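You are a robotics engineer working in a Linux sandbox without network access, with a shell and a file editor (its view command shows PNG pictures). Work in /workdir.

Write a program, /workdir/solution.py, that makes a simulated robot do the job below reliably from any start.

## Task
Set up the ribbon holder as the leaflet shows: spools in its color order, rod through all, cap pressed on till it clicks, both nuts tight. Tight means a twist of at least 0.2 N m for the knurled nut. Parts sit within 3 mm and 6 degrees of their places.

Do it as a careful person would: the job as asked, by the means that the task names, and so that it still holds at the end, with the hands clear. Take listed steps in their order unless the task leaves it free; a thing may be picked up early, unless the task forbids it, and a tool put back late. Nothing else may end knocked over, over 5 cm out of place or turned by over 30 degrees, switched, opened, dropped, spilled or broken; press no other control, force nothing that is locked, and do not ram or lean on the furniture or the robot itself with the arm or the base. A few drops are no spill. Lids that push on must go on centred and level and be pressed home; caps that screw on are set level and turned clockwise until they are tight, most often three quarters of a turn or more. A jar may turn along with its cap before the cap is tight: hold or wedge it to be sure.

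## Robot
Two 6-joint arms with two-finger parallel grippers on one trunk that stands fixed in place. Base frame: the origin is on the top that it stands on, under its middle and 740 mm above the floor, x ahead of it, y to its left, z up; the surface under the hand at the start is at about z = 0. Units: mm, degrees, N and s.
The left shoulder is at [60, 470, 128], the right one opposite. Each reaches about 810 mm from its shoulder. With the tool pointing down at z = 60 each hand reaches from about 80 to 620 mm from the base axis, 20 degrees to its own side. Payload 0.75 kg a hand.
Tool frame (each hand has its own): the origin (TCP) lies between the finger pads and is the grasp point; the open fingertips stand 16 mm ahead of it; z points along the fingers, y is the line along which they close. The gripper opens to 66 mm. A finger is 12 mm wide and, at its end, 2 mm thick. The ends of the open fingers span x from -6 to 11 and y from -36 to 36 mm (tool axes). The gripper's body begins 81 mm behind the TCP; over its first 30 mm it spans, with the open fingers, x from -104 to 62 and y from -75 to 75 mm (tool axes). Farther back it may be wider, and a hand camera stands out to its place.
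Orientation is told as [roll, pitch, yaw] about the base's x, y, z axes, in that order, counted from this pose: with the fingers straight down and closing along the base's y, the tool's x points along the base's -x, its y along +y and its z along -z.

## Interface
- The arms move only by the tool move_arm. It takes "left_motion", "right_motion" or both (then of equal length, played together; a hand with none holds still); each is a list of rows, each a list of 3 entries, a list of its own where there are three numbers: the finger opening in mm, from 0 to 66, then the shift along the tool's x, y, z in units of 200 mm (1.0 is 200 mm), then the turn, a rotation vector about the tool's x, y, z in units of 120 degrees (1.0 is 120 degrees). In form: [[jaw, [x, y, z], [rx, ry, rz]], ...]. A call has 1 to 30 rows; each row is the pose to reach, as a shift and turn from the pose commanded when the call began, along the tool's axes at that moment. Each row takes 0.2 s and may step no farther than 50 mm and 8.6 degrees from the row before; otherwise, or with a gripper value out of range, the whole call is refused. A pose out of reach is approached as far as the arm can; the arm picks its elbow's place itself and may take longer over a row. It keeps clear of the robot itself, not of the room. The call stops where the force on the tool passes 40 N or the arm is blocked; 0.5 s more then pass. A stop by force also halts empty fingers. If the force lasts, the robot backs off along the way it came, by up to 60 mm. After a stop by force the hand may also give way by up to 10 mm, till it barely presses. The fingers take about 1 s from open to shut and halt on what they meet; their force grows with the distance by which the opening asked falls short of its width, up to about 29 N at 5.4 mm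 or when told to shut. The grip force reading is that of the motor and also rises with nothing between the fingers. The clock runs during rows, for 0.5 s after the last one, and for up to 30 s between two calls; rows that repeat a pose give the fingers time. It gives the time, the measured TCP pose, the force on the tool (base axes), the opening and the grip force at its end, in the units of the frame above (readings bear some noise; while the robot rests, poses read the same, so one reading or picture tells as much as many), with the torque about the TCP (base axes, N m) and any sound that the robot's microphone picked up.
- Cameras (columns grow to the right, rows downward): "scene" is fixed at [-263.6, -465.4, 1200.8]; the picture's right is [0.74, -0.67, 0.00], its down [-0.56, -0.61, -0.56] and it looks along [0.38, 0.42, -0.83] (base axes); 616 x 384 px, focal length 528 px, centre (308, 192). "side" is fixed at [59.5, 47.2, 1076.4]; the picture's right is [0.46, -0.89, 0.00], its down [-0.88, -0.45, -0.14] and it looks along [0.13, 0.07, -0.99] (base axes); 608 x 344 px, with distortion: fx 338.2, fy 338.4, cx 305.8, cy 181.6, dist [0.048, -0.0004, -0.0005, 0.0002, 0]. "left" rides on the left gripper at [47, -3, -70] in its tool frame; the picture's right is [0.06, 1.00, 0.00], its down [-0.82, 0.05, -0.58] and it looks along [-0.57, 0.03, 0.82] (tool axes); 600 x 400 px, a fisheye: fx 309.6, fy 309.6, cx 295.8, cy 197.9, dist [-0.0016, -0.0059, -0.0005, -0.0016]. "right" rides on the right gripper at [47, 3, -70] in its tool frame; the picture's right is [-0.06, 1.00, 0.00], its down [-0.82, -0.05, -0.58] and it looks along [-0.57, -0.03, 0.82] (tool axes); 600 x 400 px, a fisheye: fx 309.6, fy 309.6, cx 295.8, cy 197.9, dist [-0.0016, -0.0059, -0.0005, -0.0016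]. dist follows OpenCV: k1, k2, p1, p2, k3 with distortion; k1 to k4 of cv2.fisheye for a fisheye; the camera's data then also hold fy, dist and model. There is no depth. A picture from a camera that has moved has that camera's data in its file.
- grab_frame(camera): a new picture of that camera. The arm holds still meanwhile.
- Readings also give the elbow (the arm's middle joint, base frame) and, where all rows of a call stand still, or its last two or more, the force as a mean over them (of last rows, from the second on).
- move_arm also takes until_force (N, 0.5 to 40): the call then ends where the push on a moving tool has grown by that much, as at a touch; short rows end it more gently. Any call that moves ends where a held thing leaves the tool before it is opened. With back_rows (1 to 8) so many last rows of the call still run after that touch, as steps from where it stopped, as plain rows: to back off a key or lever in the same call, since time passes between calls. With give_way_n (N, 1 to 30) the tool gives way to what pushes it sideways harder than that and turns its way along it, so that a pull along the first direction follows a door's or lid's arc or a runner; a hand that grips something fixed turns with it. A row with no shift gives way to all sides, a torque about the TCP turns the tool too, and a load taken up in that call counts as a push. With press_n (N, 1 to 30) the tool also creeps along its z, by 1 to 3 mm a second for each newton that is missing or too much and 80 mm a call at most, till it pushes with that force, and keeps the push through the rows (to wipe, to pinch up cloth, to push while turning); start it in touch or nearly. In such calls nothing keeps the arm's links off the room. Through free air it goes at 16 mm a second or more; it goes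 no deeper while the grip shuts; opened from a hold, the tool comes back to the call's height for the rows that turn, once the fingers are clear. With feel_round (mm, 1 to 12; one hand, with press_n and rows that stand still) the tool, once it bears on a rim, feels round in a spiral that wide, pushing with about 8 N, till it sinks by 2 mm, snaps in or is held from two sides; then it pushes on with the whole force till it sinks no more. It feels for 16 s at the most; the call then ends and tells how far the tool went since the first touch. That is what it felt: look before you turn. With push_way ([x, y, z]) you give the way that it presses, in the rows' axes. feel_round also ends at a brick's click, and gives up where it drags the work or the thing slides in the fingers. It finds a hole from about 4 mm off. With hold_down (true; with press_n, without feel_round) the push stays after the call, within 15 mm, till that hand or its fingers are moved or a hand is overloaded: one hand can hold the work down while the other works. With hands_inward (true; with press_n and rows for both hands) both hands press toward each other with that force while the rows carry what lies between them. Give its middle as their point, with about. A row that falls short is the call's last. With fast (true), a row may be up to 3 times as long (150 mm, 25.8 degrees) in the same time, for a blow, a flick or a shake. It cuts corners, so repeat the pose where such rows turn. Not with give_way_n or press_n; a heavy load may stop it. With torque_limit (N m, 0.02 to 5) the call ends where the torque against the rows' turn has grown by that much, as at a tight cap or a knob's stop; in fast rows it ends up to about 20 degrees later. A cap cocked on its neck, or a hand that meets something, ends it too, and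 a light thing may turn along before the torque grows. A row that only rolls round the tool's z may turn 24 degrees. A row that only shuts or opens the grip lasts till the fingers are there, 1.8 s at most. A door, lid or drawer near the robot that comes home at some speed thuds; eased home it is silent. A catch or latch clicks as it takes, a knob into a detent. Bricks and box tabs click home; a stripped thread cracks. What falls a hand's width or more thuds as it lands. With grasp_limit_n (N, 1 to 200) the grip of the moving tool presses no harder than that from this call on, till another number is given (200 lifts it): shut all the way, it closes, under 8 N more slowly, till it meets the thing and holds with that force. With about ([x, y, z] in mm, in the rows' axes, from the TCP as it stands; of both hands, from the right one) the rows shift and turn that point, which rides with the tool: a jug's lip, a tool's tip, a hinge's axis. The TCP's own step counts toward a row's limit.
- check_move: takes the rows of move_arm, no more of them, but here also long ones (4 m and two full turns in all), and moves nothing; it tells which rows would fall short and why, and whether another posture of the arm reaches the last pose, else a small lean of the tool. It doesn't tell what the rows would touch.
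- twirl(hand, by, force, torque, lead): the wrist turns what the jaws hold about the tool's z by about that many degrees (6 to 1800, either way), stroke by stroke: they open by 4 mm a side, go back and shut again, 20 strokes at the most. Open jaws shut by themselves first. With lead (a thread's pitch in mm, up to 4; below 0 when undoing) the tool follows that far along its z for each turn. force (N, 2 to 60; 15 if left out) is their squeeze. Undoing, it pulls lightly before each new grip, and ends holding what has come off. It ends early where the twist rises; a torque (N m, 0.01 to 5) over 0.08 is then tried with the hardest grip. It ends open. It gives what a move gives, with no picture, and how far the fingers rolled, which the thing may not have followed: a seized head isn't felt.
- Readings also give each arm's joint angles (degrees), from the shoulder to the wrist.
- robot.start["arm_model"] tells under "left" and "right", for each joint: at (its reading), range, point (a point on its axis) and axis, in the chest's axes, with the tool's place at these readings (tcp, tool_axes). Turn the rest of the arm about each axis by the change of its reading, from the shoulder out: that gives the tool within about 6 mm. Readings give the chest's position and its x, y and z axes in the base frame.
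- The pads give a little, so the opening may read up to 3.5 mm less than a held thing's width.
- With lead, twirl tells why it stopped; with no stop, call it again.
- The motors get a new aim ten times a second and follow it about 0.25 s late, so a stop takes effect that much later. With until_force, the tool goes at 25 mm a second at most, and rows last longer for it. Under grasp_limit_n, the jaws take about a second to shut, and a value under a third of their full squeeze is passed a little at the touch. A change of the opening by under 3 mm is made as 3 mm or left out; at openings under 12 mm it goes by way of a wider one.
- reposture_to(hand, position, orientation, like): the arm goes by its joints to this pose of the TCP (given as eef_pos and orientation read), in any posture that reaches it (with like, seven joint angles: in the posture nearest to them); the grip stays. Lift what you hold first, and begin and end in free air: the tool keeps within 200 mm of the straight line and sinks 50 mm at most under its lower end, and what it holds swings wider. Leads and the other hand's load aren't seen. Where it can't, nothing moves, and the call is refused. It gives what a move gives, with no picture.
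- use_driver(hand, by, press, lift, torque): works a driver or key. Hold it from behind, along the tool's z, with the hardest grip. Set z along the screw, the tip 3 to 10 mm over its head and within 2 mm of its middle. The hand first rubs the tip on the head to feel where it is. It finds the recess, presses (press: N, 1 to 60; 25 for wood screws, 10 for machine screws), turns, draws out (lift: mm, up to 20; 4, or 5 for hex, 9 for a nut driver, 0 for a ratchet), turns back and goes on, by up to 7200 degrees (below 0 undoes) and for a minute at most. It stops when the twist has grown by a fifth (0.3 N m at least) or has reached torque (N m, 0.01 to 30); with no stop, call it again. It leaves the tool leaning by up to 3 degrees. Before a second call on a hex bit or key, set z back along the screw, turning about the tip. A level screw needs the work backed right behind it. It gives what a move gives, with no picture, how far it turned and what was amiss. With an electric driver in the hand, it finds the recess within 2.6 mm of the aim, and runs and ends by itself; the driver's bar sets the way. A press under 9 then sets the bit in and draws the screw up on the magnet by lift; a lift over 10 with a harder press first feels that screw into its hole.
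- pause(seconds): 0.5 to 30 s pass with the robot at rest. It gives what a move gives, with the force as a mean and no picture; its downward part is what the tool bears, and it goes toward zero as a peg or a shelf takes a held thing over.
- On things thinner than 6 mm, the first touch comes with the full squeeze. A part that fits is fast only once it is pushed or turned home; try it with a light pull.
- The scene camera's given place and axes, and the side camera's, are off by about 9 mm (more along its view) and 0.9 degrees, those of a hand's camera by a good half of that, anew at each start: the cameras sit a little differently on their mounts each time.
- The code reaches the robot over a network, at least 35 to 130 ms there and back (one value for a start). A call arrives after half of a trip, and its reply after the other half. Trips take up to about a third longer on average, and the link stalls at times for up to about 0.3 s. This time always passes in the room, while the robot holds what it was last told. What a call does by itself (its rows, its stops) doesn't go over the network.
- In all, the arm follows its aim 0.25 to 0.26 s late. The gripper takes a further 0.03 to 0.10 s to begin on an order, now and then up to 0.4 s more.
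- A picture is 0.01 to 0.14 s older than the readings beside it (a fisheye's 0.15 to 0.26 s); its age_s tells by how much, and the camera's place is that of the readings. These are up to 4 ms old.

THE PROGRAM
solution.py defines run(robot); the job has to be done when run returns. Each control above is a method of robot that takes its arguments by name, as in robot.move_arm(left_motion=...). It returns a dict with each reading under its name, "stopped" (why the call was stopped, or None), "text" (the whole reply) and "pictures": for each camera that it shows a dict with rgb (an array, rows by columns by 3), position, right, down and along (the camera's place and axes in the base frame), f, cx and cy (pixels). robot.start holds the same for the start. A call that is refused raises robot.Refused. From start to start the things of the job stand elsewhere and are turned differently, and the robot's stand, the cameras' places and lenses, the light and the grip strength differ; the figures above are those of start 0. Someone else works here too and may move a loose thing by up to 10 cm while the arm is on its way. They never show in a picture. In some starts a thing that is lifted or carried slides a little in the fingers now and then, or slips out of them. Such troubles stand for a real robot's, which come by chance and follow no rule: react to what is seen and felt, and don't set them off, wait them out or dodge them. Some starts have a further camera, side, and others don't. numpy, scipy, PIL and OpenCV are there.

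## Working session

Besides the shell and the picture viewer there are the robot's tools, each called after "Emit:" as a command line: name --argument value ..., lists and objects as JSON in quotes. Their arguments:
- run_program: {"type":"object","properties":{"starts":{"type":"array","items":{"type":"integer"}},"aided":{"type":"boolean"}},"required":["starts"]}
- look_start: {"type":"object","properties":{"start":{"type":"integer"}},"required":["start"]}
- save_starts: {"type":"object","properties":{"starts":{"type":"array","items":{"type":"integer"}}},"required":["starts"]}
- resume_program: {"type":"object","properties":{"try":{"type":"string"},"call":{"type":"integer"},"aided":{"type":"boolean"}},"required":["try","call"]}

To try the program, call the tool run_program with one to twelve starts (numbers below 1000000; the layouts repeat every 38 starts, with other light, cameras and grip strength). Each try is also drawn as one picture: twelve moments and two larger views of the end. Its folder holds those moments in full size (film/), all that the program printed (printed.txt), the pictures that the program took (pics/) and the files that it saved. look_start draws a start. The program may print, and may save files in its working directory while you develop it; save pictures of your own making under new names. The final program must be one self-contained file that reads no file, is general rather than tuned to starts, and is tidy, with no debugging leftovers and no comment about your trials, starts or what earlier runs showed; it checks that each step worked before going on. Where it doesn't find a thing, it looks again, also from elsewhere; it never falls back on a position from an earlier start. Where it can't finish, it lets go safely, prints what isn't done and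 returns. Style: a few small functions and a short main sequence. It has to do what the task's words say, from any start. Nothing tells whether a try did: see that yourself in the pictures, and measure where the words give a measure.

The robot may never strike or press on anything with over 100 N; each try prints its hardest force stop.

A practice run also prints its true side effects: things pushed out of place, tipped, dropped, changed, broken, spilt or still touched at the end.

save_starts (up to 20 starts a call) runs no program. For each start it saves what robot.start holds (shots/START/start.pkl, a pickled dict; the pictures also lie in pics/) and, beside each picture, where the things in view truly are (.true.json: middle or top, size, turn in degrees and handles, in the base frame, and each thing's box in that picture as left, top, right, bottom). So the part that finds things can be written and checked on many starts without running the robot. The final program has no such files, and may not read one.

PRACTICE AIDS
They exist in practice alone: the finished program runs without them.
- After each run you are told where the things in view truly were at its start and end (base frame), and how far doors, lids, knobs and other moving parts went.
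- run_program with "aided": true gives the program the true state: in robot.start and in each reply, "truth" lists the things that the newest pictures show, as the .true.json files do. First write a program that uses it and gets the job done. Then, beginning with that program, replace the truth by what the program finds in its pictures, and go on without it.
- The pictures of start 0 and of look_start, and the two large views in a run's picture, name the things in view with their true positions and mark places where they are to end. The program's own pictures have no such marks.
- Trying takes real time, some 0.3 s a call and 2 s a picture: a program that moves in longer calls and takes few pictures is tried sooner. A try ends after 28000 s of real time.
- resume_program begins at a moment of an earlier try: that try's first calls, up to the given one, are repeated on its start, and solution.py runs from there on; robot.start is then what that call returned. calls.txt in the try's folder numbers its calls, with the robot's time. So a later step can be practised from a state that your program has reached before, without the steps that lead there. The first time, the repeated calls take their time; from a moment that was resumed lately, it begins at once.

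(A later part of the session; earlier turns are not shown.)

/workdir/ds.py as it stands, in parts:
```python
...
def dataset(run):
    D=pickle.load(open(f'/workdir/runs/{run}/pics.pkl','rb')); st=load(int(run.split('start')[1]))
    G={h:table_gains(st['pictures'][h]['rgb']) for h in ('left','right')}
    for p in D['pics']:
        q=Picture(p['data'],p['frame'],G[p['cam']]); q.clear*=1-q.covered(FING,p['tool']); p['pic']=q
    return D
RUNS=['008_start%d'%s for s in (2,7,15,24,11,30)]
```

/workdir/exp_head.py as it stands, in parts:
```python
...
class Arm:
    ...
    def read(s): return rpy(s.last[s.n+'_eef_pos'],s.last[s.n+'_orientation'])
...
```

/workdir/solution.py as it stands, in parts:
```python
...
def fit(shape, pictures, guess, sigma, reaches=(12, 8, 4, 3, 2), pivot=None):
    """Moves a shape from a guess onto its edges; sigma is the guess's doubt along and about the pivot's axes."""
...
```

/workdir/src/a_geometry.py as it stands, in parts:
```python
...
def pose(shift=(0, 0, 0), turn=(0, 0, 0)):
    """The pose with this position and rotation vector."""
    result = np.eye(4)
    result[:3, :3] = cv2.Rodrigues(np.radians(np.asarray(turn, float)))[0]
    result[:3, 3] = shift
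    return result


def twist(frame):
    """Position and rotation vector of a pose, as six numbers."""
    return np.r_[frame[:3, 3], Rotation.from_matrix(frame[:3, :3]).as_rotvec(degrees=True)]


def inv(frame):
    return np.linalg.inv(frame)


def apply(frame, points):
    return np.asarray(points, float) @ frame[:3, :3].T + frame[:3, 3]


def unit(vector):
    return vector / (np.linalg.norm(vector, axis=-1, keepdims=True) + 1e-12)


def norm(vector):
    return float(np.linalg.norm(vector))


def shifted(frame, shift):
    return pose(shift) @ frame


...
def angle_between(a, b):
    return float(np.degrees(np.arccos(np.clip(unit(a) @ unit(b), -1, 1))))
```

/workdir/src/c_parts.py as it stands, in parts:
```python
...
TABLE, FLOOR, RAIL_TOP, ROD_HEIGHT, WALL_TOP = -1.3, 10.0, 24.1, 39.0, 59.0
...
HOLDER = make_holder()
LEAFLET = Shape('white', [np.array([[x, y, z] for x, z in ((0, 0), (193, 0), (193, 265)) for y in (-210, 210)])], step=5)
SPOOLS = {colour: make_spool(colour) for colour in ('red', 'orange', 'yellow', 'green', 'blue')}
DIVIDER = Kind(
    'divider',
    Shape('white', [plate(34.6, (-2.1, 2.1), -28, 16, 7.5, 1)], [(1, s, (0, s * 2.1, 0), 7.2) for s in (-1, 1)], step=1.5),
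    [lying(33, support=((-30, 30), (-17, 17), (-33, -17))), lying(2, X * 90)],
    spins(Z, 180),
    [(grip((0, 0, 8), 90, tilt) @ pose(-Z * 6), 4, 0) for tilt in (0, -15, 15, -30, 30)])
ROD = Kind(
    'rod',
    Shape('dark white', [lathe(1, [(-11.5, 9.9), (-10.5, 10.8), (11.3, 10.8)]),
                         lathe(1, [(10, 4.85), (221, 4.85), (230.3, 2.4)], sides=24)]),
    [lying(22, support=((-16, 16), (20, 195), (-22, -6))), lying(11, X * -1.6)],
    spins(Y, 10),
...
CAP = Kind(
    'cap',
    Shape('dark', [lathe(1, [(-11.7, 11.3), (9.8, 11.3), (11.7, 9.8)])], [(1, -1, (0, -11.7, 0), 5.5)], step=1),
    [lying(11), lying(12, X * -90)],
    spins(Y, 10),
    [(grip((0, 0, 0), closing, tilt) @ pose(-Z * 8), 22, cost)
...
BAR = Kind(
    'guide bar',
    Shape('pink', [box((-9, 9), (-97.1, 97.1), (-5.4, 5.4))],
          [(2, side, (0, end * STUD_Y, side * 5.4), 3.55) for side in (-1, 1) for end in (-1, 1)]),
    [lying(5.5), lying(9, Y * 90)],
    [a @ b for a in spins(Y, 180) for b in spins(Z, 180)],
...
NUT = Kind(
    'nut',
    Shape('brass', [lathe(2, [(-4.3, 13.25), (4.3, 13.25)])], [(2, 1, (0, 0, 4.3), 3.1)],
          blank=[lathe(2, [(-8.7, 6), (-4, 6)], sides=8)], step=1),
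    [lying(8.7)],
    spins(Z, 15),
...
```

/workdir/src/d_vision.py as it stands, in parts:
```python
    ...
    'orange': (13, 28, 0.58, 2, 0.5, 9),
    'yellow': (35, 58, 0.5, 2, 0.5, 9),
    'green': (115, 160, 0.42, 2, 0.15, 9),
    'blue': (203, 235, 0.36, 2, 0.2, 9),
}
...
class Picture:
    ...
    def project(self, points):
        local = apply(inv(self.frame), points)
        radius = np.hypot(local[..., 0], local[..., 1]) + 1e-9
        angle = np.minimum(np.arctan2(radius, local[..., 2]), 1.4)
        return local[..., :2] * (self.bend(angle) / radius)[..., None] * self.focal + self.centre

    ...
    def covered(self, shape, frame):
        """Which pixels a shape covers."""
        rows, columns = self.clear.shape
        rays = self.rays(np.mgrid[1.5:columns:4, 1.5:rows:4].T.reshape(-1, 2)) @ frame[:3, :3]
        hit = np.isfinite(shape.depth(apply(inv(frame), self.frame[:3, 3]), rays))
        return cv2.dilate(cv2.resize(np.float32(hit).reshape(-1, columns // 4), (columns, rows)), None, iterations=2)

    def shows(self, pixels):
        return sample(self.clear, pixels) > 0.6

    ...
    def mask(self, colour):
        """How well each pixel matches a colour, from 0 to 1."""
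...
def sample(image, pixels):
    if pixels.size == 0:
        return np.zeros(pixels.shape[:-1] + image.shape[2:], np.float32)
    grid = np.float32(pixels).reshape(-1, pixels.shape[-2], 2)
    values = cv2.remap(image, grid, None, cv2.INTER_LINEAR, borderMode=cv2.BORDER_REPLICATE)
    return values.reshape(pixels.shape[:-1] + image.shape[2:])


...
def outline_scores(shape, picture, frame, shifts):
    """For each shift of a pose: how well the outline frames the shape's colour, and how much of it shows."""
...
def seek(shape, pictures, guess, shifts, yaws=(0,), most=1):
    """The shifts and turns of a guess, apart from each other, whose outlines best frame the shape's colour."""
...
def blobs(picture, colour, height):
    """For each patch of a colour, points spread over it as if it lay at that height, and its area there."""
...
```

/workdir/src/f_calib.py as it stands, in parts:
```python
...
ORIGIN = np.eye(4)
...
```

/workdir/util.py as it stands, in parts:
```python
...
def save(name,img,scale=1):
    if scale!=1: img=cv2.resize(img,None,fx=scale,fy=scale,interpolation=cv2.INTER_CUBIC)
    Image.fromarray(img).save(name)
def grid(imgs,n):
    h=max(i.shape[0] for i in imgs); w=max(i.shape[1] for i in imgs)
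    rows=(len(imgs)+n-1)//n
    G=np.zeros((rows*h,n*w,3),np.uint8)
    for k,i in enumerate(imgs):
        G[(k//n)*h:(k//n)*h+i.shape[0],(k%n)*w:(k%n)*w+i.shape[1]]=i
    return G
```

```bash
cd /workdir && cat util.py dv.py ds.py rec.py exp3.py t21.py; ls runs; ls shots | head -50
```

```text
import pickle, json, numpy as np, cv2
from PIL import Image
def load(s): return pickle.load(open(f'/workdir/shots/{s}/start.pkl','rb'))
def truth(s):
    T={}
    import glob
    out=[]
    for f in glob.glob(f'/workdir/shots/{s}/pics/*.true.json'):
        for t in json.load(open(f))['things']:
            k=(t['name'],tuple(t['centre']))
            if k not in T: T[k]=t
    return list(T.values())
def save(name,img,scale=1):
    if scale!=1: img=cv2.resize(img,None,fx=scale,fy=scale,interpolation=cv2.INTER_CUBIC)
    Image.fromarray(img).save(name)
def grid(imgs,n):
    h=max(i.shape[0] for i in imgs); w=max(i.shape[1] for i in imgs)
    rows=(len(imgs)+n-1)//n
    G=np.zeros((rows*h,n*w,3),np.uint8)
    for k,i in enumerate(imgs):
        G[(k//n)*h:(k//n)*h+i.shape[0],(k%n)*w:(k%n)*w+i.shape[1]]=i
    return G
import sys,glob
from util import *
def loadsrc(names):
    g=globals()
    for n in names: exec(compile(open(glob.glob(f'/workdir/src/{n}_*.py')[0]).read(),n,'exec'),g)
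loadsrc(sorted(f[13] for f in glob.glob('/workdir/src/*.py')))
def camT(p):
    T=np.eye(4); T[:3,:3]=Rotation.from_matrix(np.array([p['right'],p['down'],p['along']]).T).as_matrix(); T[:3,3]=p['position']; return T
def readT(r,h):
    T=np.eye(4); T[:3,:3]=Rotation.from_euler('xyz',r[h+'_orientation'],degrees=True).as_matrix(); T=T@DOWN; T[:3,3]=r[h+'_eef_pos']; return T
def draw(pic,items,s=2,reach=2,crop=None):
    im=cv2.resize(np.clip(pic.rgb*170,0,255).astype(np.uint8),None,fx=s,fy=s,interpolation=cv2.INTER_CUBIC)
    for sh,T in items:
        P,f,n,w=match_edges(pic,sh,T,reach)
        px=pic.project(apply(T,P)) if len(P) else []
        for a,b,ww in zip(px,f,w):
            ok=ww>.3 and np.linalg.norm(a-b)<1
            cv2.circle(im,tuple(np.round(((a+.5)*s-.5)*16).astype(int)),14,(255,0,255) if ok else (255,0,0) if ww>.3 else (0,0,255),-1,cv2.LINE_AA,4)
    if crop: im=im[int(crop[1]*s):int(crop[3]*s),int(crop[0]*s):int(crop[2]*s)]
    return im
from scipy.spatial import cKDTree
def shots(run):
    L=pickle.load(open(f'/workdir/runs/{run}/log.pkl','rb')); out=[]; last=L[0][2]; tag=None
    for name,kw,r in L[1:]:
        if name=='grab_frame':
            c=kw['camera']
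            out.append(dict(cam=c,data=r['pictures'][c],reply=last,tag=kw['tag']))
        elif 'clock' in r: last=r
    return L[0][2],out
def gains_of(p):
    im=p['rgb'][10:140,60:540].reshape(-1,3).astype(float)+1
    hsv=cv2.cvtColor(np.float32(im[None]),cv2.COLOR_RGB2HSV)[0]
    ok=(hsv[:,1]<.35)&(hsv[:,2]>70)&(im[:,2]>.9*im[:,1])
    return TABLE_RGB/np.median(im[ok],0)
def fitdims(build,D,items,free,iters=6,reach=3,prior={},sig=(5,5,5,3,3,3),verbose=True):
    """items: list of [pictures,T]"""
    D=dict(D)
    for it in range(iters):
        S=build(D); disp=[]
        for k in free:
            S2=build({**D,k:D[k]+.01})
            key=lambda s:np.c_[s.points,s.faces.sum(1)*2]
            j=cKDTree(key(S2)).query(key(S))[1]; d=(S2.points[j]-S.points); d-=S.tangents*(d*S.tangents).sum(1,keepdims=True)
            d[np.linalg.norm(d,axis=1)>.05]=0
            disp.append(d/.01)
        disp=np.stack(disp,1); tree=cKDTree(S.points)
        A=np.zeros((len(free),)*2); b=np.zeros(len(free)); sh=[]; rs=[]
        for item in items:
            pics,T=item[:2]; sg=item[2] if len(item)>2 else sig
            f=fit(S,pics,T,sg,(reach,2)); item[1]=T=f.frame; sh.append(f.share)
            Js=[];ms=[];ws=[]
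            for p in pics:
                m=match_edges(p,S,T,reach)
                if not len(m[0]): continue
                miss,J=edge_system(p,m,T,T)
                Js.append(np.c_[J,(disp[tree.query(m[0])[1]]*J[:,None,:3]).sum(2)]); ms.append(miss); ws.append(m[3]/(1+(miss/(.35*reach))**2)**2)
            if not Js: continue
            J=np.vstack(Js);miss=np.concatenate(ms);w=np.concatenate(ws); rs.append(np.sqrt((w*miss**2).sum()/w.sum()))
            H=J.T@(J*w[:,None]); g=J.T@(w*miss); H[:6,:6]+=np.diag(1/np.square(sg))
            K=np.linalg.solve(H[:6,:6],H[:6,6:]); A+=H[6:,6:]-H[6:,:6]@K; b+=g[6:]-K.T@g[:6]
        A+=np.eye(len(free))*.5
        st=np.linalg.solve(A,b)
        for k,s in zip(free,st): D[k]=float(D[k]+s)
    if verbose: print({k:round(v,2) for k,v in D.items()},'share',np.mean(sh).round(3),'rms',np.mean(rs).round(3),'last step',np.abs(st).max().round(3))
    return D
log=print
from dv import *
np.set_printoptions(suppress=True,linewidth=200,precision=2)
FING=make_fingers(65.9)
def dataset(run):
    D=pickle.load(open(f'/workdir/runs/{run}/pics.pkl','rb')); st=load(int(run.split('start')[1]))
    G={h:table_gains(st['pictures'][h]['rgb']) for h in ('left','right')}
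    for p in D['pics']:
        q=Picture(p['data'],p['frame'],G[p['cam']]); q.clear*=1-q.covered(FING,p['tool']); p['pic']=q
    return D
RUNS=['008_start%d'%s for s in (2,7,15,24,11,30)]
import pickle, time
class Recorder:
    def __init__(s,robot): s._r=robot; s.start=robot.start; s.Refused=robot.Refused; s.log=[('start',{},robot.start)]; s.tag=''; s.pics=[]
    def __getattr__(s,name):
        f=getattr(s._r,name)
        def call(**kw):
            r=f(**kw); s.log.append((name,dict(kw,tag=s.tag),r)); return r
        return call
    def dump(s): pickle.dump(s.log,open('log.pkl','wb'))
_LOG=[None]
def log(*a):
    if _LOG[0] is None: _LOG[0]=open('notes.txt','w',buffering=1); np.set_printoptions(suppress=True,linewidth=200,precision=2)
    print(*a,file=_LOG[0])
LOOKOUTS={'left':[(-230,60,0),(-120,110,0),(0,40,0),(110,200,0),(130,370,0),(0,330,0),(-110,300,0),(-150,250,110)],
    'right':[(-230,-230,0),(-130,-240,0),(10,-200,0),(110,-300,0),(0,-430,0),(-140,-350,-100)]}
def run(robot):
    robot=Recorder(robot); L=Arm(robot,'left'); R=Arm(robot,'right'); log('go')
    T={}; PARK={L:hand_pose([-50,290,250]),R:hand_pose([-60,-410,250])}
    def look(A,tag):
        p=A.look(); robot.pics.append(dict(cam=A.side,data=p.data,frame=p.frame,tool=A.tool,gains=A.gains,opening=A.opening,tag=tag,angles=A.angles))
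        for t in robot.log[-1][2].get('truth',[]): T[t['name'],tuple(t['centre'])]=t
    def go(A,*g):
        A.move(*g); e=twist(inv(g[-1])@A.tool)
        if norm(e[:3])>8 or norm(e[3:])>2: log('OFF',A.side,twist(g[-1]),e,A.reply['text'][:300].replace('\n',' ')); A.restart()
    try:
        R.restart(PARK[R]); L.restart(hand_pose([-45,140,230]))
        Calibration(L).run(); go(L,PARK[L]); R.base=L.base; Calibration(R).run(); go(R,PARK[R])
        for A in (L,R):
            for x,y,yaw in LOOKOUTS[A.side]:
                g=hand_pose([x,y,240],yaw)
                if A.posture(g) is None: log('no',x,y); continue
                go(A,g); look(A,'survey')
            go(A,PARK[A])
            go(A,hand_pose([-20,20,230],0,(0,-30,0)) if A is L else hand_pose([0,-180,200],0,(0,-40,0))); look(A,'leaflet'); go(A,PARK[A])
        done=set()
        for A in (R,L):
            for t in list(T.values()):
                c=apply(A.base,t['centre']); n=t['name']
                if n not in ('spool divider','small ribbon spool','spool rod','guide bar','rod cap','knurled nut') or n in done or (c[1]>-70)!=(A is L) or c[0]>110 or norm(t['centre'][:2])<170: continue
                done.add(n)
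                for yaw,lean,d in ((0,0,70),(60,15,70),(-50,25,90)) if n!='spool rod' else ((0,0,130),(80,15,120),(100,-10,150)):
                    g=backed(hand_pose(c,yaw,(0,-lean,0)),d+(30 if n=='guide bar' else 0))
                    if A.posture(g) is None: continue
                    g2=g.copy(); g2[2,3]=max(g[2,3],150); u=A.tool; u[2,3]=max(u[2,3],150)
                    go(A,u,g2,g); look(A,('close',t))
            u=A.tool; u[2,3]=200; go(A,u,PARK[A])
        for yaw,lean,d in ((0,0,70),(-90,45,70),(0,45,70)):
            go(L,backed(hand_pose((STUD_X,STUD_Y,30),yaw,pose(turn=Z*yaw)[:3,1]*-lean),d)); look(L,'stud')
    finally:
        pickle.dump(dict(pics=robot.pics,truth=list(T.values()),base={'left':L.base,'right':R.base}),open('pics.pkl','wb'))
from ds import *
import time
def find_leaflet(pictures,base):
    guess=base@pose((495,80,TABLE)); shifts=np.array([[x,y,0] for x in range(-45,46,5) for y in range(-240,241,10)])
    g=seek(LEAFLET,pictures,guess,shifts,np.arange(-9,10,3))[0]
    return fit(LEAFLET,pictures,g,(10,15,1,.3,1,3),(12,8,4,3))
def leaf(D): return Shape('white',[np.array([[x,y,z] for x,z in ((0,0),(193,0),(D['d'],D['h'])) for y in (-D['w'],D['w'])])],step=5)
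items=[];ims=[]
for r in RUNS:
    D=dataset(r); t=[t for t in D['truth'] if t['name']=='leaflet'][0]
    T=D['base']['left']@pose((t['centre'][0],t['centre'][1],0),Z*(t['yaw']+90))@pose((-96.5,0,0))
    ps=[p['pic'] for p in D['pics'] if p['tag']=='survey' and p['tool'][0,3]>-30]
    t0=time.time(); f=find_leaflet(ps,D['base']['left']); print(r,len(ps),twist(inv(T)@f.frame),f.share,f.count,round(time.time()-t0,1))
    ps=[p['pic'] for p in D['pics'] if p['tag']=='leaflet']+ps
    items.append([ps,f.frame,(10,10,.3,.1,.1,3)])
dims=fitdims(leaf,dict(d=190,h=265,w=210),items,['d','w'],reach=5,iters=8)
save('v/a.png',grid([draw(p,[(leaf(dims),items[1][1])],1) for p in items[1][0][:6]],3))
003_start0
004_start0
004_start2
004_start7
005_start0
006_start0
006_start2
007_start0
008_start11
008_start15
008_start2
008_start24
008_start30
008_start7
009_start2
0
1
10
11
12
13
14
15
16
17
18
19
2
20
21
22
23
24
25
26
27
28
29
3
30
31
32
33
34
35
36
37
38
39
4
5
6
7
8
9
```

View /workdir/start0/pics/000_scene.png

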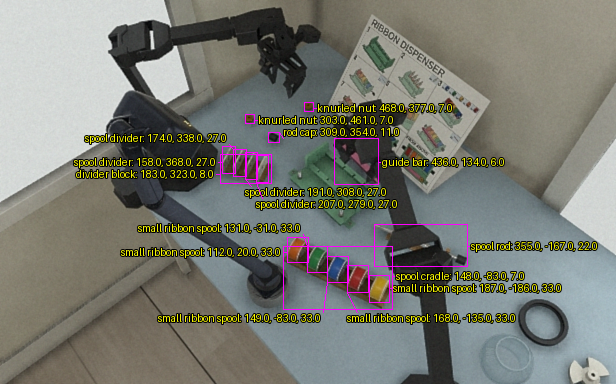

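```bash
cd /workdir && cat > t22.py <<'EOF'
from ds import *
D=dataset(RUNS[0])
ps=[p for p in D['pics'] if p['tag']=='survey' or p['tag']=='leaflet']
print(len(ps))
save('v/a.png',grid([p['data']['rgb'] for p in ps],4),0.8)
for t in D['truth']: print(t)
EOF
python t22.py
```

```text
16
{'name': 'spool divider', 'centre': [223.0, 330.0, 27.0], 'size': [4.0, 69.0, 44.0], 'yaw': -98.0, 'tilt': 0, 'foot_top_z': [5.0, 49.0]}
{'name': 'spool divider', 'centre': [218.0, 296.0, 27.0], 'size': [4.0, 69.0, 44.0], 'yaw': -98.0, 'tilt': 0, 'foot_top_z': [5.0, 49.0]}
{'name': 'spool divider', 'centre': [213.0, 262.0, 27.0], 'size': [4.0, 69.0, 44.0], 'yaw': -98.0, 'tilt': 0, 'foot_top_z': [5.0, 49.0]}
{'name': 'spool divider', 'centre': [208.0, 229.0, 27.0], 'size': [4.0, 69.0, 44.0], 'yaw': -98.0, 'tilt': 0, 'foot_top_z': [5.0, 49.0]}
{'name': 'small ribbon spool', 'centre': [162.0, -263.0, 33.0], 'size': [56.0, 56.0, 28.0], 'yaw': -171.0, 'tilt': 90, 'foot_top_z': [4.0, 62.0]}
{'name': 'small ribbon spool', 'centre': [137.0, -100.0, 33.0], 'size': [56.0, 56.0, 28.0], 'yaw': -171.0, 'tilt': 90, 'foot_top_z': [4.0, 62.0]}
{'name': 'small ribbon spool', 'centre': [171.0, -317.0, 33.0], 'size': [56.0, 56.0, 28.0], 'yaw': -171.0, 'tilt': 90, 'foot_top_z': [4.0, 62.0]}
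{'name': 'small ribbon spool', 'centre': [145.0, -154.0, 33.0], 'size': [56.0, 56.0, 28.0], 'yaw': -171.0, 'tilt': 90, 'foot_top_z': [4.0, 62.0]}
{'name': 'small ribbon spool', 'centre': [154.0, -209.0, 33.0], 'size': [56.0, 56.0, 28.0], 'yaw': -171.0, 'tilt': 90, 'foot_top_z': [4.0, 62.0]}
{'name': 'spool rod', 'centre': [382.0, -214.0, 22.0], 'size': [22.0, 22.0, 242.0], 'yaw': 175.0, 'tilt': 90, 'foot_top_z': [9.0, 35.0]}
{'name': 'guide bar', 'centre': [420.0, 71.0, 6.0], 'size': [194.0, 18.0, 11.0], 'yaw': 78.0, 'tilt': 0, 'foot_top_z': [0.0, 11.0]}
{'name': 'rod cap', 'centre': [447.0, 261.0, 11.0], 'size': [22.0, 22.0, 24.0], 'yaw': -171.0, 'tilt': 90, 'foot_top_z': [0.0, 22.0]}
{'name': 'knurled nut', 'centre': [474.0, 390.0, 7.0], 'size': [27.0, 27.0, 13.0], 'yaw': -97.0, 'tilt': 0, 'foot_top_z': [0.0, 13.0]}
{'name': 'knurled nut', 'centre': [288.0, 389.0, 7.0], 'size': [27.0, 27.0, 13.0], 'yaw': -45.0, 'tilt': 0, 'foot_top_z': [0.0, 13.0]}
{'name': 'divider block', 'centre': [215.0, 279.0, 8.0], 'size': [130.0, 60.0, 16.0], 'yaw': -98.0, 'tilt': 0, 'foot_top_z': [0.0, 16.0]}
{'name': 'rod rest', 'centre': [383.0, -216.0, 12.0], 'size': [170.0, 32.0, 24.0], 'yaw': -95.0, 'tilt': 0, 'foot_top_z': [0.0, 24.0]}
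{'name': 'globe', 'centre': [268.0, -490.0, 45.0], 'size': [114.0, 114.0, 90.0], 'yaw': -90.0, 'tilt': 0, 'foot_top_z': [0.0, 90.0]}
{'name': 'spool cradle', 'centre': [152.0, -209.0, 7.0], 'size': [270.0, 60.0, 14.0], 'yaw': -81.0, 'tilt': 0, 'foot_top_z': [0.0, 14.0]}
{'name': 'leaflet', 'centre': [593.0, 44.0, 133.0], 'size': [420.0, 193.0, 265.0], 'yaw': -95.0, 'tilt': 0, 'foot_top_z': [0.0, 265.0]}
```

View /workdir/v/a.png

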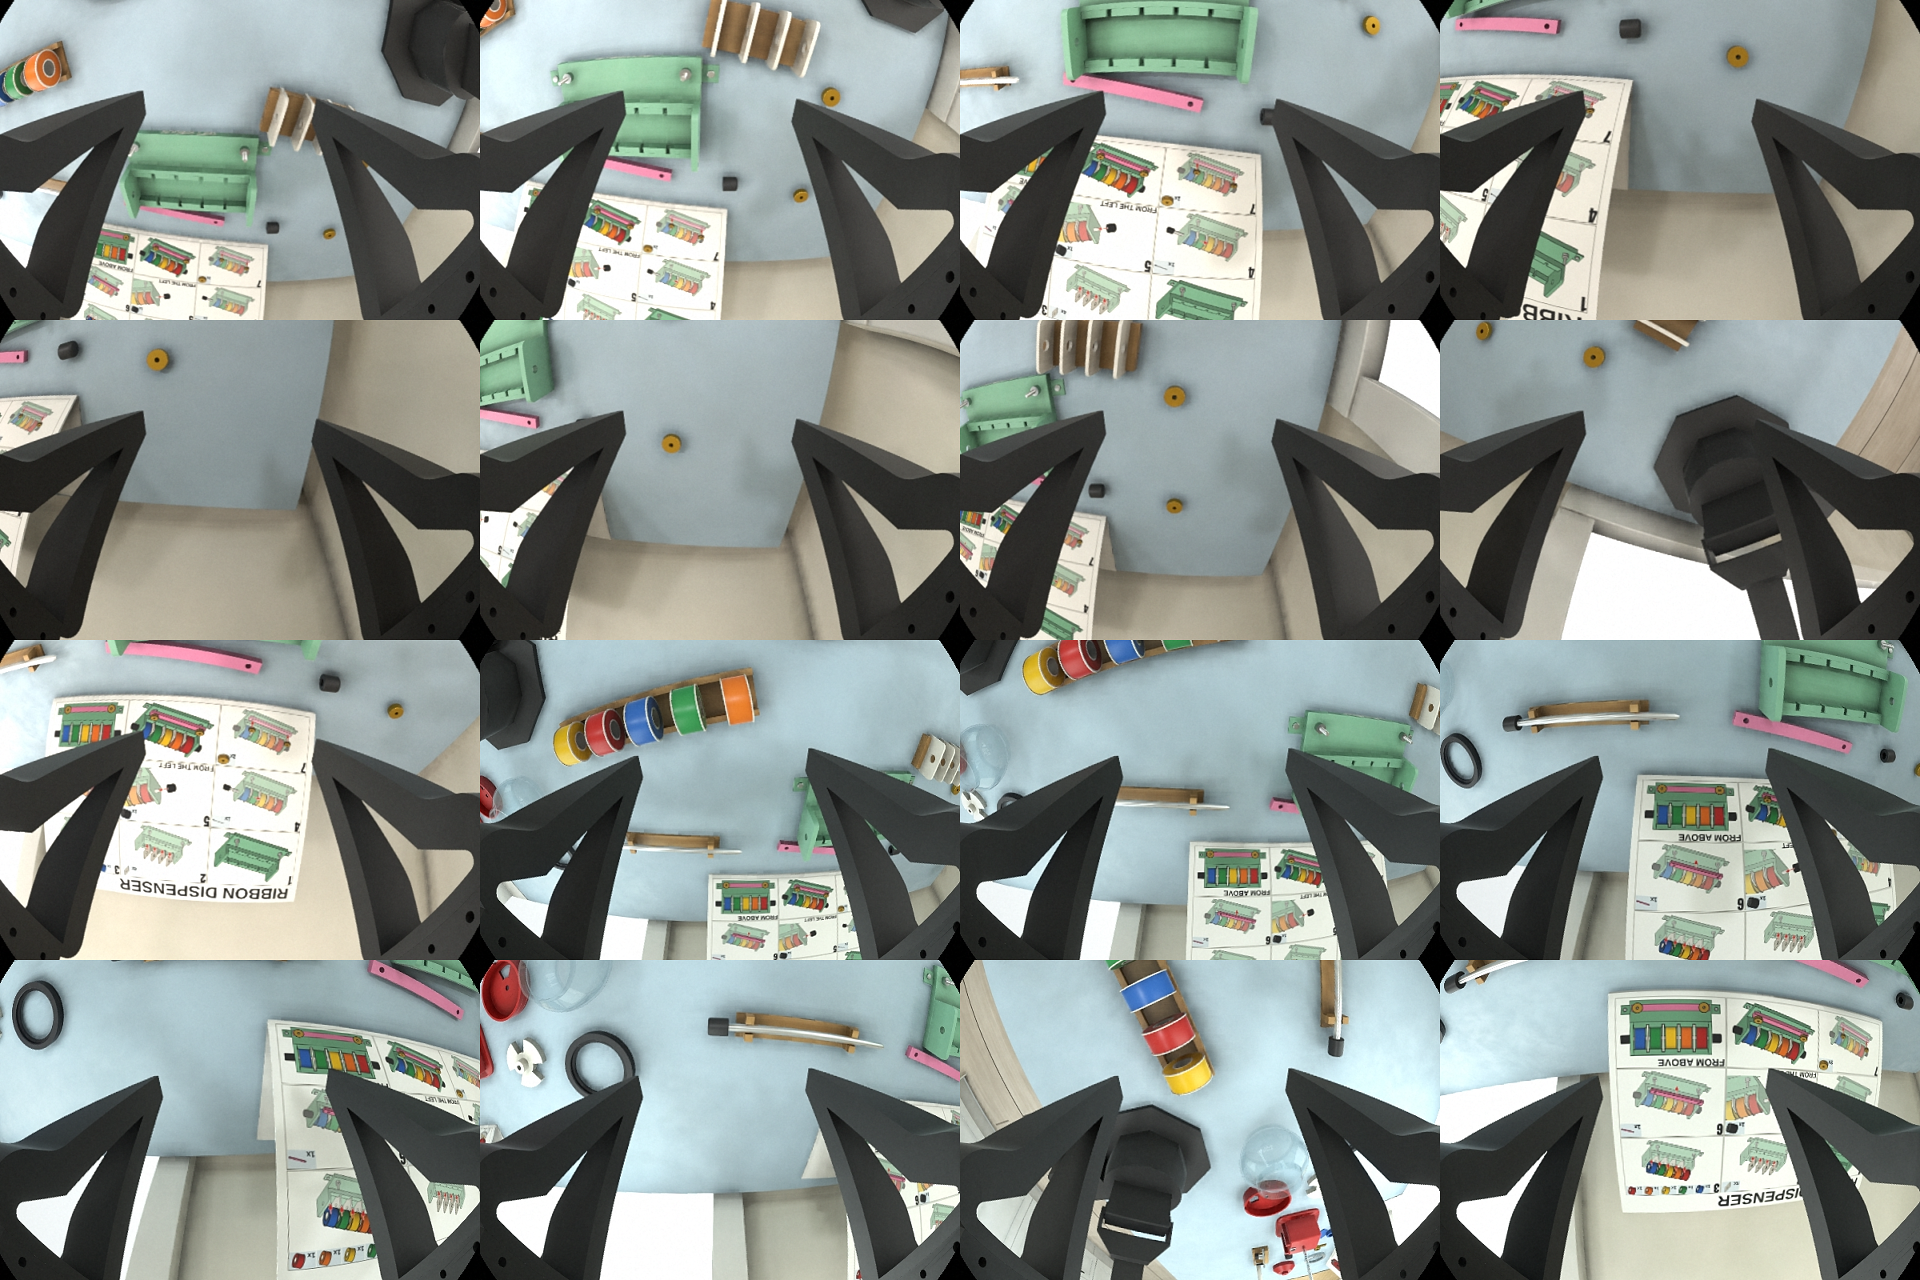

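```bash
cd /workdir && sed -i 's/((0, 0), (193, 0), (193, 265))/((0, 0), (193, 0), (157, 265))/' src/c_parts.py && cat > t23.py <<'EOF'
from ds import *
def find_leaflet(pictures,base):
    guess=base@pose((495,80,TABLE)); shifts=np.array([[x,y,0] for x in range(-45,46,5) for y in range(-240,241,10)])
    g=seek(LEAFLET,pictures,guess,shifts,np.arange(-9,10,3))[0]
    return fit(LEAFLET,pictures,g,(10,15,1,.3,1,3),(12,8,4,3))
ims=[]
for r in RUNS:
    D=dataset(r); t=[t for t in D['truth'] if t['name']=='leaflet'][0]
    T=D['base']['left']@pose((t['centre'][0],t['centre'][1],0),Z*(t['yaw']+90))@pose((-96.5,0,0))
    ps=[p['pic'] for p in D['pics'] if p['tag']=='survey' and p['tool'][0,3]>-30]
    f=find_leaflet(ps,D['base']['left']); print(r,len(ps),twist(inv(T)@f.frame),f.share,f.count)
    up=unit(np.array([157,0,265.]))
    g=np.mgrid[150:0:-1,210:-210:-1]; P=apply(f.frame,g[0][...,None]*up+g[1][...,None]*Y)
    ps=[p['pic'] for p in D['pics'] if p['tag'] in('survey','leaflet')]
    best=max(ps,key=lambda p:p.shows(p.project(P[60:130,300:]))  .mean()/np.linalg.norm(p.frame[:3,3]-P[100,350]))
    ims.append(np.uint8(np.clip(sample(best.rgb,best.project(P))*150,0,255)))
save('v/a.png',grid(ims,2),2)
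EOF
python t23.py
```

```text
008_start2 7 [-12.11 -10.18  -0.26   0.04  -1.39  -0.33] 0.6184419713831478 389
008_start7 7 [15.22 10.99  0.86 -0.26 -0.86  1.87] 0.7051597051597052 574
008_start15 7 [13.99 11.18  3.12 -0.16 -1.09  1.88] 0.7883096366508688 499
008_start24 7 [ 4.52 -4.51  1.76  0.05 -1.14 -0.55] 0.7856209150326797 601
008_start11 5 [-1.42  5.66  4.23  0.26 -1.99  0.36] 0.7027649769585254 305
008_start30 7 [-6.44 -3.12  2.62 -0.03 -2.06 -0.08] 0.634493670886076 401
```

View /workdir/v/a.png

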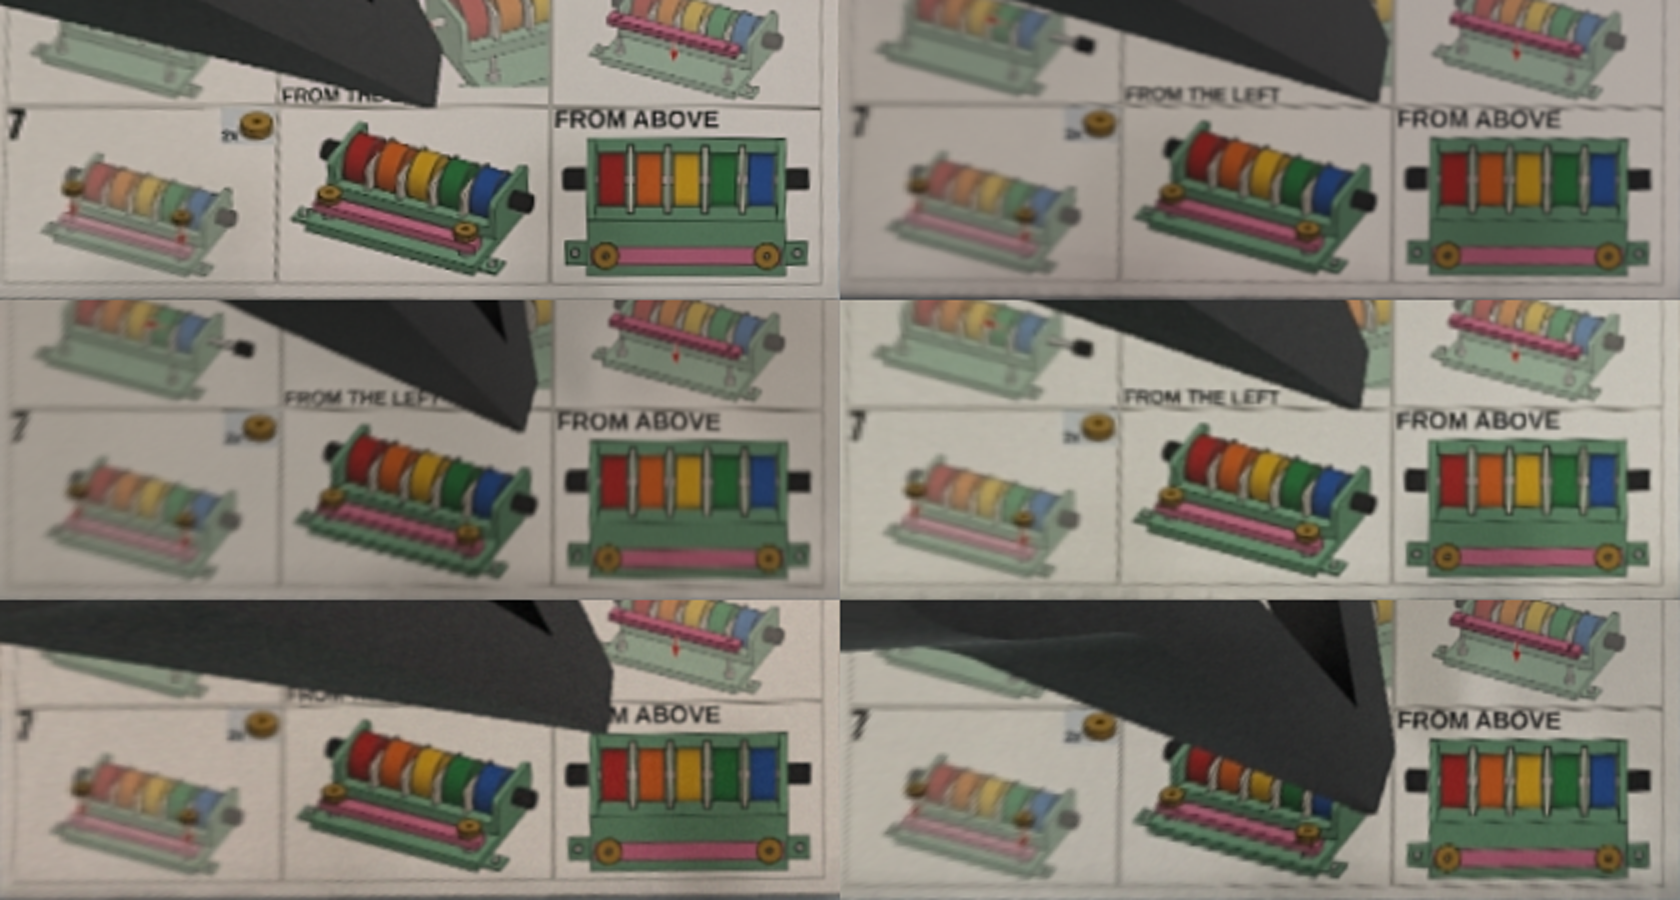

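```bash
cd /workdir && sed -i 's/((0, 0), (193, 0), (157, 265))/((0, 0), (193, 0), (152, 265))/' src/c_parts.py && cat > t24.py <<'EOF'
from ds import *
import time
def find_leaflet(pictures,base):
    guess=base@pose((495,80,TABLE)); shifts=np.array([[x,y,0] for x in range(-45,46,5) for y in range(-240,241,10)])
    g=seek(LEAFLET,pictures,guess,shifts,np.arange(-9,10,3))[0]
    return fit(LEAFLET,pictures,g,(10,15,1,.3,1,3),(12,8,4,3))

def upright_pivot(frame): return pose(frame[:3,3])
def evidence(shape,pictures,frame):
    scores=np.array([np.ravel(outline_scores(shape,p,frame,np.zeros((1,3)))) for p in pictures])
    return scores
def sightings(kind,pictures):
    found=[]
    for picture in pictures:
        for r,(rest,support) in enumerate(kind.rests):
            for cells,area in blobs(picture,kind.mark,rest[2,3]):
                if not 0.15<area/kind.area<8: continue
                middle=cells.mean(0)
                if any(s>0.5 and norm((f.frame[:3,3]-middle)[:2])<10 for s,f,_,_ in found): continue
                for guess in seek(kind.shape,[picture],shifted(rest,middle),(cells-middle)[::1+len(cells)//400],kind.yaws,4 if kind is DIVIDER else 1):
                    if outline_scores(kind.shape,picture,guess,np.zeros((1,3)))[0][0]<0.15: continue
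                    near=[p for p in pictures if p.shows(p.project(apply(guess,kind.shape.corners[::4]))).mean()>.4 and angle_between(guess[:3,3]-p.frame[:3,3],-Z)<55]
                    if not near: continue
                    f=fit(kind.shape,near,guess,(5,5,1,.3,.3,8),(8,6,4,3),pose(guess[:3,3]))
                    e=evidence(kind.shape,near,f.frame)
                    found.append((e[:,0].sum()/e[:,1].sum(),f,r,len(near)))
    found.sort(key=lambda e:-e[0]*e[1].share); out=[]
    for e in found:
        if all(norm(e[1].frame[:2,3]-o[1].frame[:2,3])>20 for o in out): out.append(e)
    return out
for k,a,y in [(DIVIDER,1000,range(0,180,6)),(ROD,500,range(0,360,3)),(CAP,500,range(0,180,15)),(BAR,3500,range(0,180,3)),(NUT,550,[0])]+[(s,1600,range(0,180,15)) for s in SPOOLS.values()]: k.area=a;k.yaws=y
for r in RUNS[:int(sys.argv[1])]:
    D=dataset(r)
    ps=[p['pic'] for p in D['pics'] if p['tag']=='survey']
    f=find_leaflet([p['pic'] for p in D['pics'] if p['tag']=='survey' and p['tool'][0,3]>-30],D['base']['left'])
    for p in ps: p.clear*=1-p.covered(LEAFLET,f.frame); p.hiding=[(HOLDER,ORIGIN)]
    print(r)
    for kind in (DIVIDER,*SPOOLS.values(),ROD,CAP,BAR,NUT):
        t0=time.time(); S=sightings(kind,ps)
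        T=[t for t in D['truth'] if t['name'].split()[-1]==kind.name.split()[-1]]
        txt=''
        for s,f,rest,n in S[:6 if kind is DIVIDER else 3]:
            c=apply(f.frame,(0,109,0) if kind is ROD else (0,0,0))
            d=min([norm(apply(D['base'][h],t['centre'])[:2]-c[:2]) for t in T for h in('left','right')]+[999])
            txt+=' | %s c%.2f s%.2f r%d n%d'%('OK' if d<22 else '--',s,f.share,rest,n)
        print('  %-12s %.1fs'%(kind.name,time.time()-t0),txt)
EOF
python t24.py 2
```

```text
008_start2
  divider      7.5s  | OK c0.81 s0.73 r0 n2 | OK c0.79 s0.72 r0 n3 | OK c0.72 s0.76 r0 n3 | OK c0.62 s0.62 r0 n5 | -- c0.53 s0.60 r1 n2 | -- c0.57 s0.46 r0 n2
  red spool    0.3s  | OK c0.79 s0.63 r0 n3 | -- c0.75 s0.38 r0 n1 | -- c0.73 s0.34 r2 n1
  orange spool 0.2s  | OK c0.71 s0.66 r0 n2
  yellow spool 0.9s  | OK c0.62 s0.56 r1 n3 | -- c0.21 s0.13 r1 n4 | -- c0.16 s0.11 r1 n5
  green spool  0.3s  | OK c0.41 s0.39 r1 n2 | -- c0.10 s0.04 r2 n4
  blue spool   0.3s  | OK c0.76 s0.70 r0 n3
  rod          19.7s  | OK c0.67 s0.55 r0 n3 | -- c0.39 s0.34 r1 n2 | -- c0.37 s0.33 r1 n2
  cap          3.1s  | OK c0.91 s0.71 r0 n7 | -- c0.57 s0.33 r0 n3 | -- c0.54 s0.26 r0 n2
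  guide bar    2.6s  | OK c0.87 s0.78 r0 n8 | -- c0.72 s0.48 r0 n8 | -- c0.50 s0.32 r0 n8
  nut          0.3s  | OK c0.81 s0.82 r0 n6 | OK c0.79 s0.83 r0 n4 | -- c0.29 s0.19 r0 n3
008_start7
  divider      7.8s  | OK c0.75 s0.64 r0 n2 | OK c0.75 s0.54 r0 n1 | OK c0.53 s0.58 r0 n2 | OK c0.38 s0.54 r0 n2 | -- c0.38 s0.52 r1 n2 | -- c0.54 s0.28 r1 n1
  red spool    0.3s  | OK c0.69 s0.53 r0 n3 | -- c0.94 s0.38 r0 n1
  orange spool 0.4s  | OK c0.70 s0.62 r0 n4
  yellow spool 0.7s  | OK c0.42 s0.45 r1 n3 | -- c0.20 s0.18 r1 n3
  green spool  0.3s  | OK c0.43 s0.50 r1 n3
  blue spool   0.2s  | OK c0.72 s0.59 r0 n3
  rod          15.4s  | OK c0.73 s0.62 r0 n5 | -- c0.41 s0.39 r1 n2 | -- c0.40 s0.35 r1 n2
  cap          2.2s  | OK c0.90 s0.78 r0 n5 | -- c0.64 s0.49 r0 n5 | -- c0.48 s0.31 r0 n3
  guide bar    1.3s  | OK c0.93 s0.88 r0 n7 | -- c0.60 s0.40 r1 n7 | -- c0.53 s0.44 r0 n6
  nut          0.2s  | OK c0.71 s0.75 r0 n4 | OK c0.70 s0.73 r0 n5 | -- c0.32 s0.21 r0 n3
```

```bash
cd /workdir && cat > t25.py <<'EOF'
from ds import *
ims=[]
for r in RUNS[:4]:
    D=dataset(r)
    p=[p['pic'] for p in D['pics'] if p['tag']=='survey' and p['cam']=='right'][0]
    im=np.uint8(np.clip(p.rgb*170,0,255))[:170,40:440]
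    m=np.uint8(255*np.dstack([p.mask('yellow'),p.mask('green'),p.mask('white')]))[:170,40:440]
    ims+=[im,m]
save('v/a.png',grid(ims,2),2)
EOF
python t25.py
```

```text
(no output)
```

View /workdir/v/a.png

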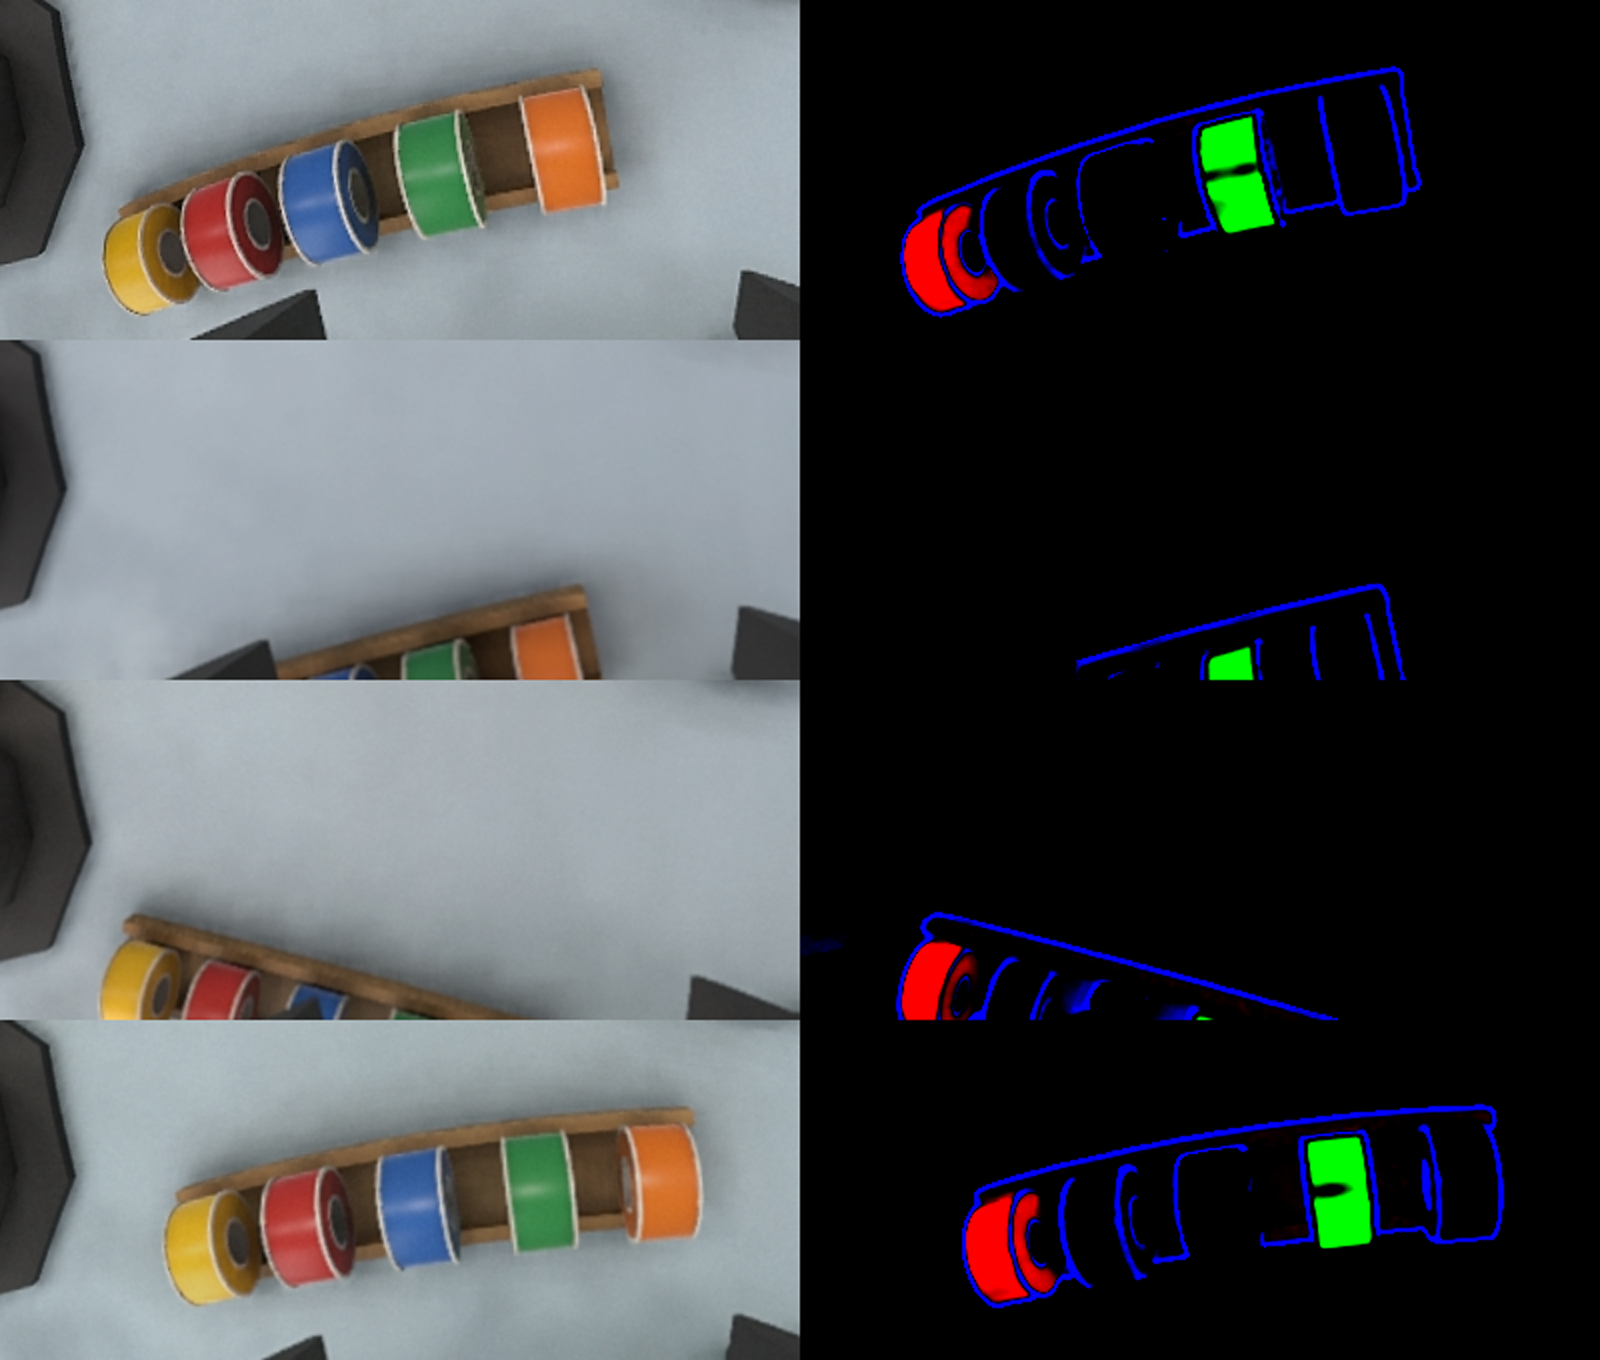

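```bash
cd /workdir && python - <<'EOF'
import re
s=open('src/d_vision.py').read()
s=s.replace("'yellow': (35, 58, 0.5, 2, 0.5, 9),","'yellow': (36, 58, 0.45, 2, 0.3, 9),")
s=s.replace("'green': (115, 160, 0.42, 2, 0.15, 9),","'green': (115, 160, 0.42, 2, 0.15, 9),\n    'pale-green': (110, 170, 0.3, 2, 0.15, 9),")
open('src/d_vision.py','w').write(s)
EOF
cat > t26.py <<'EOF'
from ds import *
for r in RUNS:
    D=dataset(r); out=[]
    for p in D['pics']:
        if p['tag']=='survey':
            q=p['pic']
            P=np.array([[x,y,10] for x in (-90,-70,-50) for y in range(-60,61,20)]); px=q.project(P); ok=q.shows(px)
            if ok.all(): out.append(np.median(sample(q.hsv,px),0))
    print(r,'holder',np.array(out)[:3].round(2).tolist())
    out=[]
    for p in D['pics']:
        if p['tag']=='survey' and p['cam']=='right':
            q=p['pic']; m=(q.mask('green')*q.clear>.5); m=cv2.erode(np.uint8(m),np.ones((5,5)))>0
            if 100<m.sum()<1500: out.append(np.median(q.hsv[m],0))
    print('   spool',np.array(out,float)[:3].round(2).tolist())
EOF
python t26.py | cut -c1-330
```

```text
008_start2 holder [[134.8699951171875, 0.23999999463558197, 0.949999988079071], [134.2100067138672, 0.23000000417232513, 1.1200000047683716], [133.97999572753906, 0.25, 0.8999999761581421]]
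   spool [[133.14, 0.56, 0.79], [130.69, 0.58, 0.6], [131.16, 0.58, 0.61]]
008_start7 holder [[139.0399932861328, 0.25999999046325684, 0.9300000071525574], [139.0500030517578, 0.25, 1.0199999809265137], [140.0, 0.23000000417232513, 1.090000033378601]]
   spool [[133.25, 0.54, 0.64], [134.0, 0.55, 0.76], [132.31, 0.58, 0.6]]
008_start15 holder [[132.75999450683594, 0.23999999463558197, 1.0499999523162842], [133.9600067138672, 0.2199999988079071, 1.159999966621399], [129.36000061035156, 0.25, 0.8700000047683716]]
   spool [[131.85, 0.55, 0.61], [131.49, 0.54, 0.68], [129.6, 0.57, 0.53]]
008_start24 holder [[135.39999389648438, 0.25, 0.9800000190734863], [135.2100067138672, 0.23999999463558197, 1.0199999809265137], [136.05999755859375, 0.23999999463558197, 1.0800000429153442]]
   spool [[132.53, 0.57, 0.77]]
008_start11 holder [[136.1699981689453, 0.25, 0.9200000166893005], [138.02999877929688, 0.23999999463558197, 1.059999942779541]]
   spool [[130.66, 0.55, 0.6], [131.09, 0.55, 0.71], [132.01, 0.58, 0.69]]
008_start30 holder [[134.52999877929688, 0.23999999463558197, 1.0499999523162842], [134.75999450683594, 0.23999999463558197, 1.0800000429153442], [134.67999267578125, 0.25999999046325684, 0.9100000262260437]]
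   spool [[133.36, 0.59, 0.7], [133.05, 0.59, 0.75], [131.62, 0.6, 0.64]]
```

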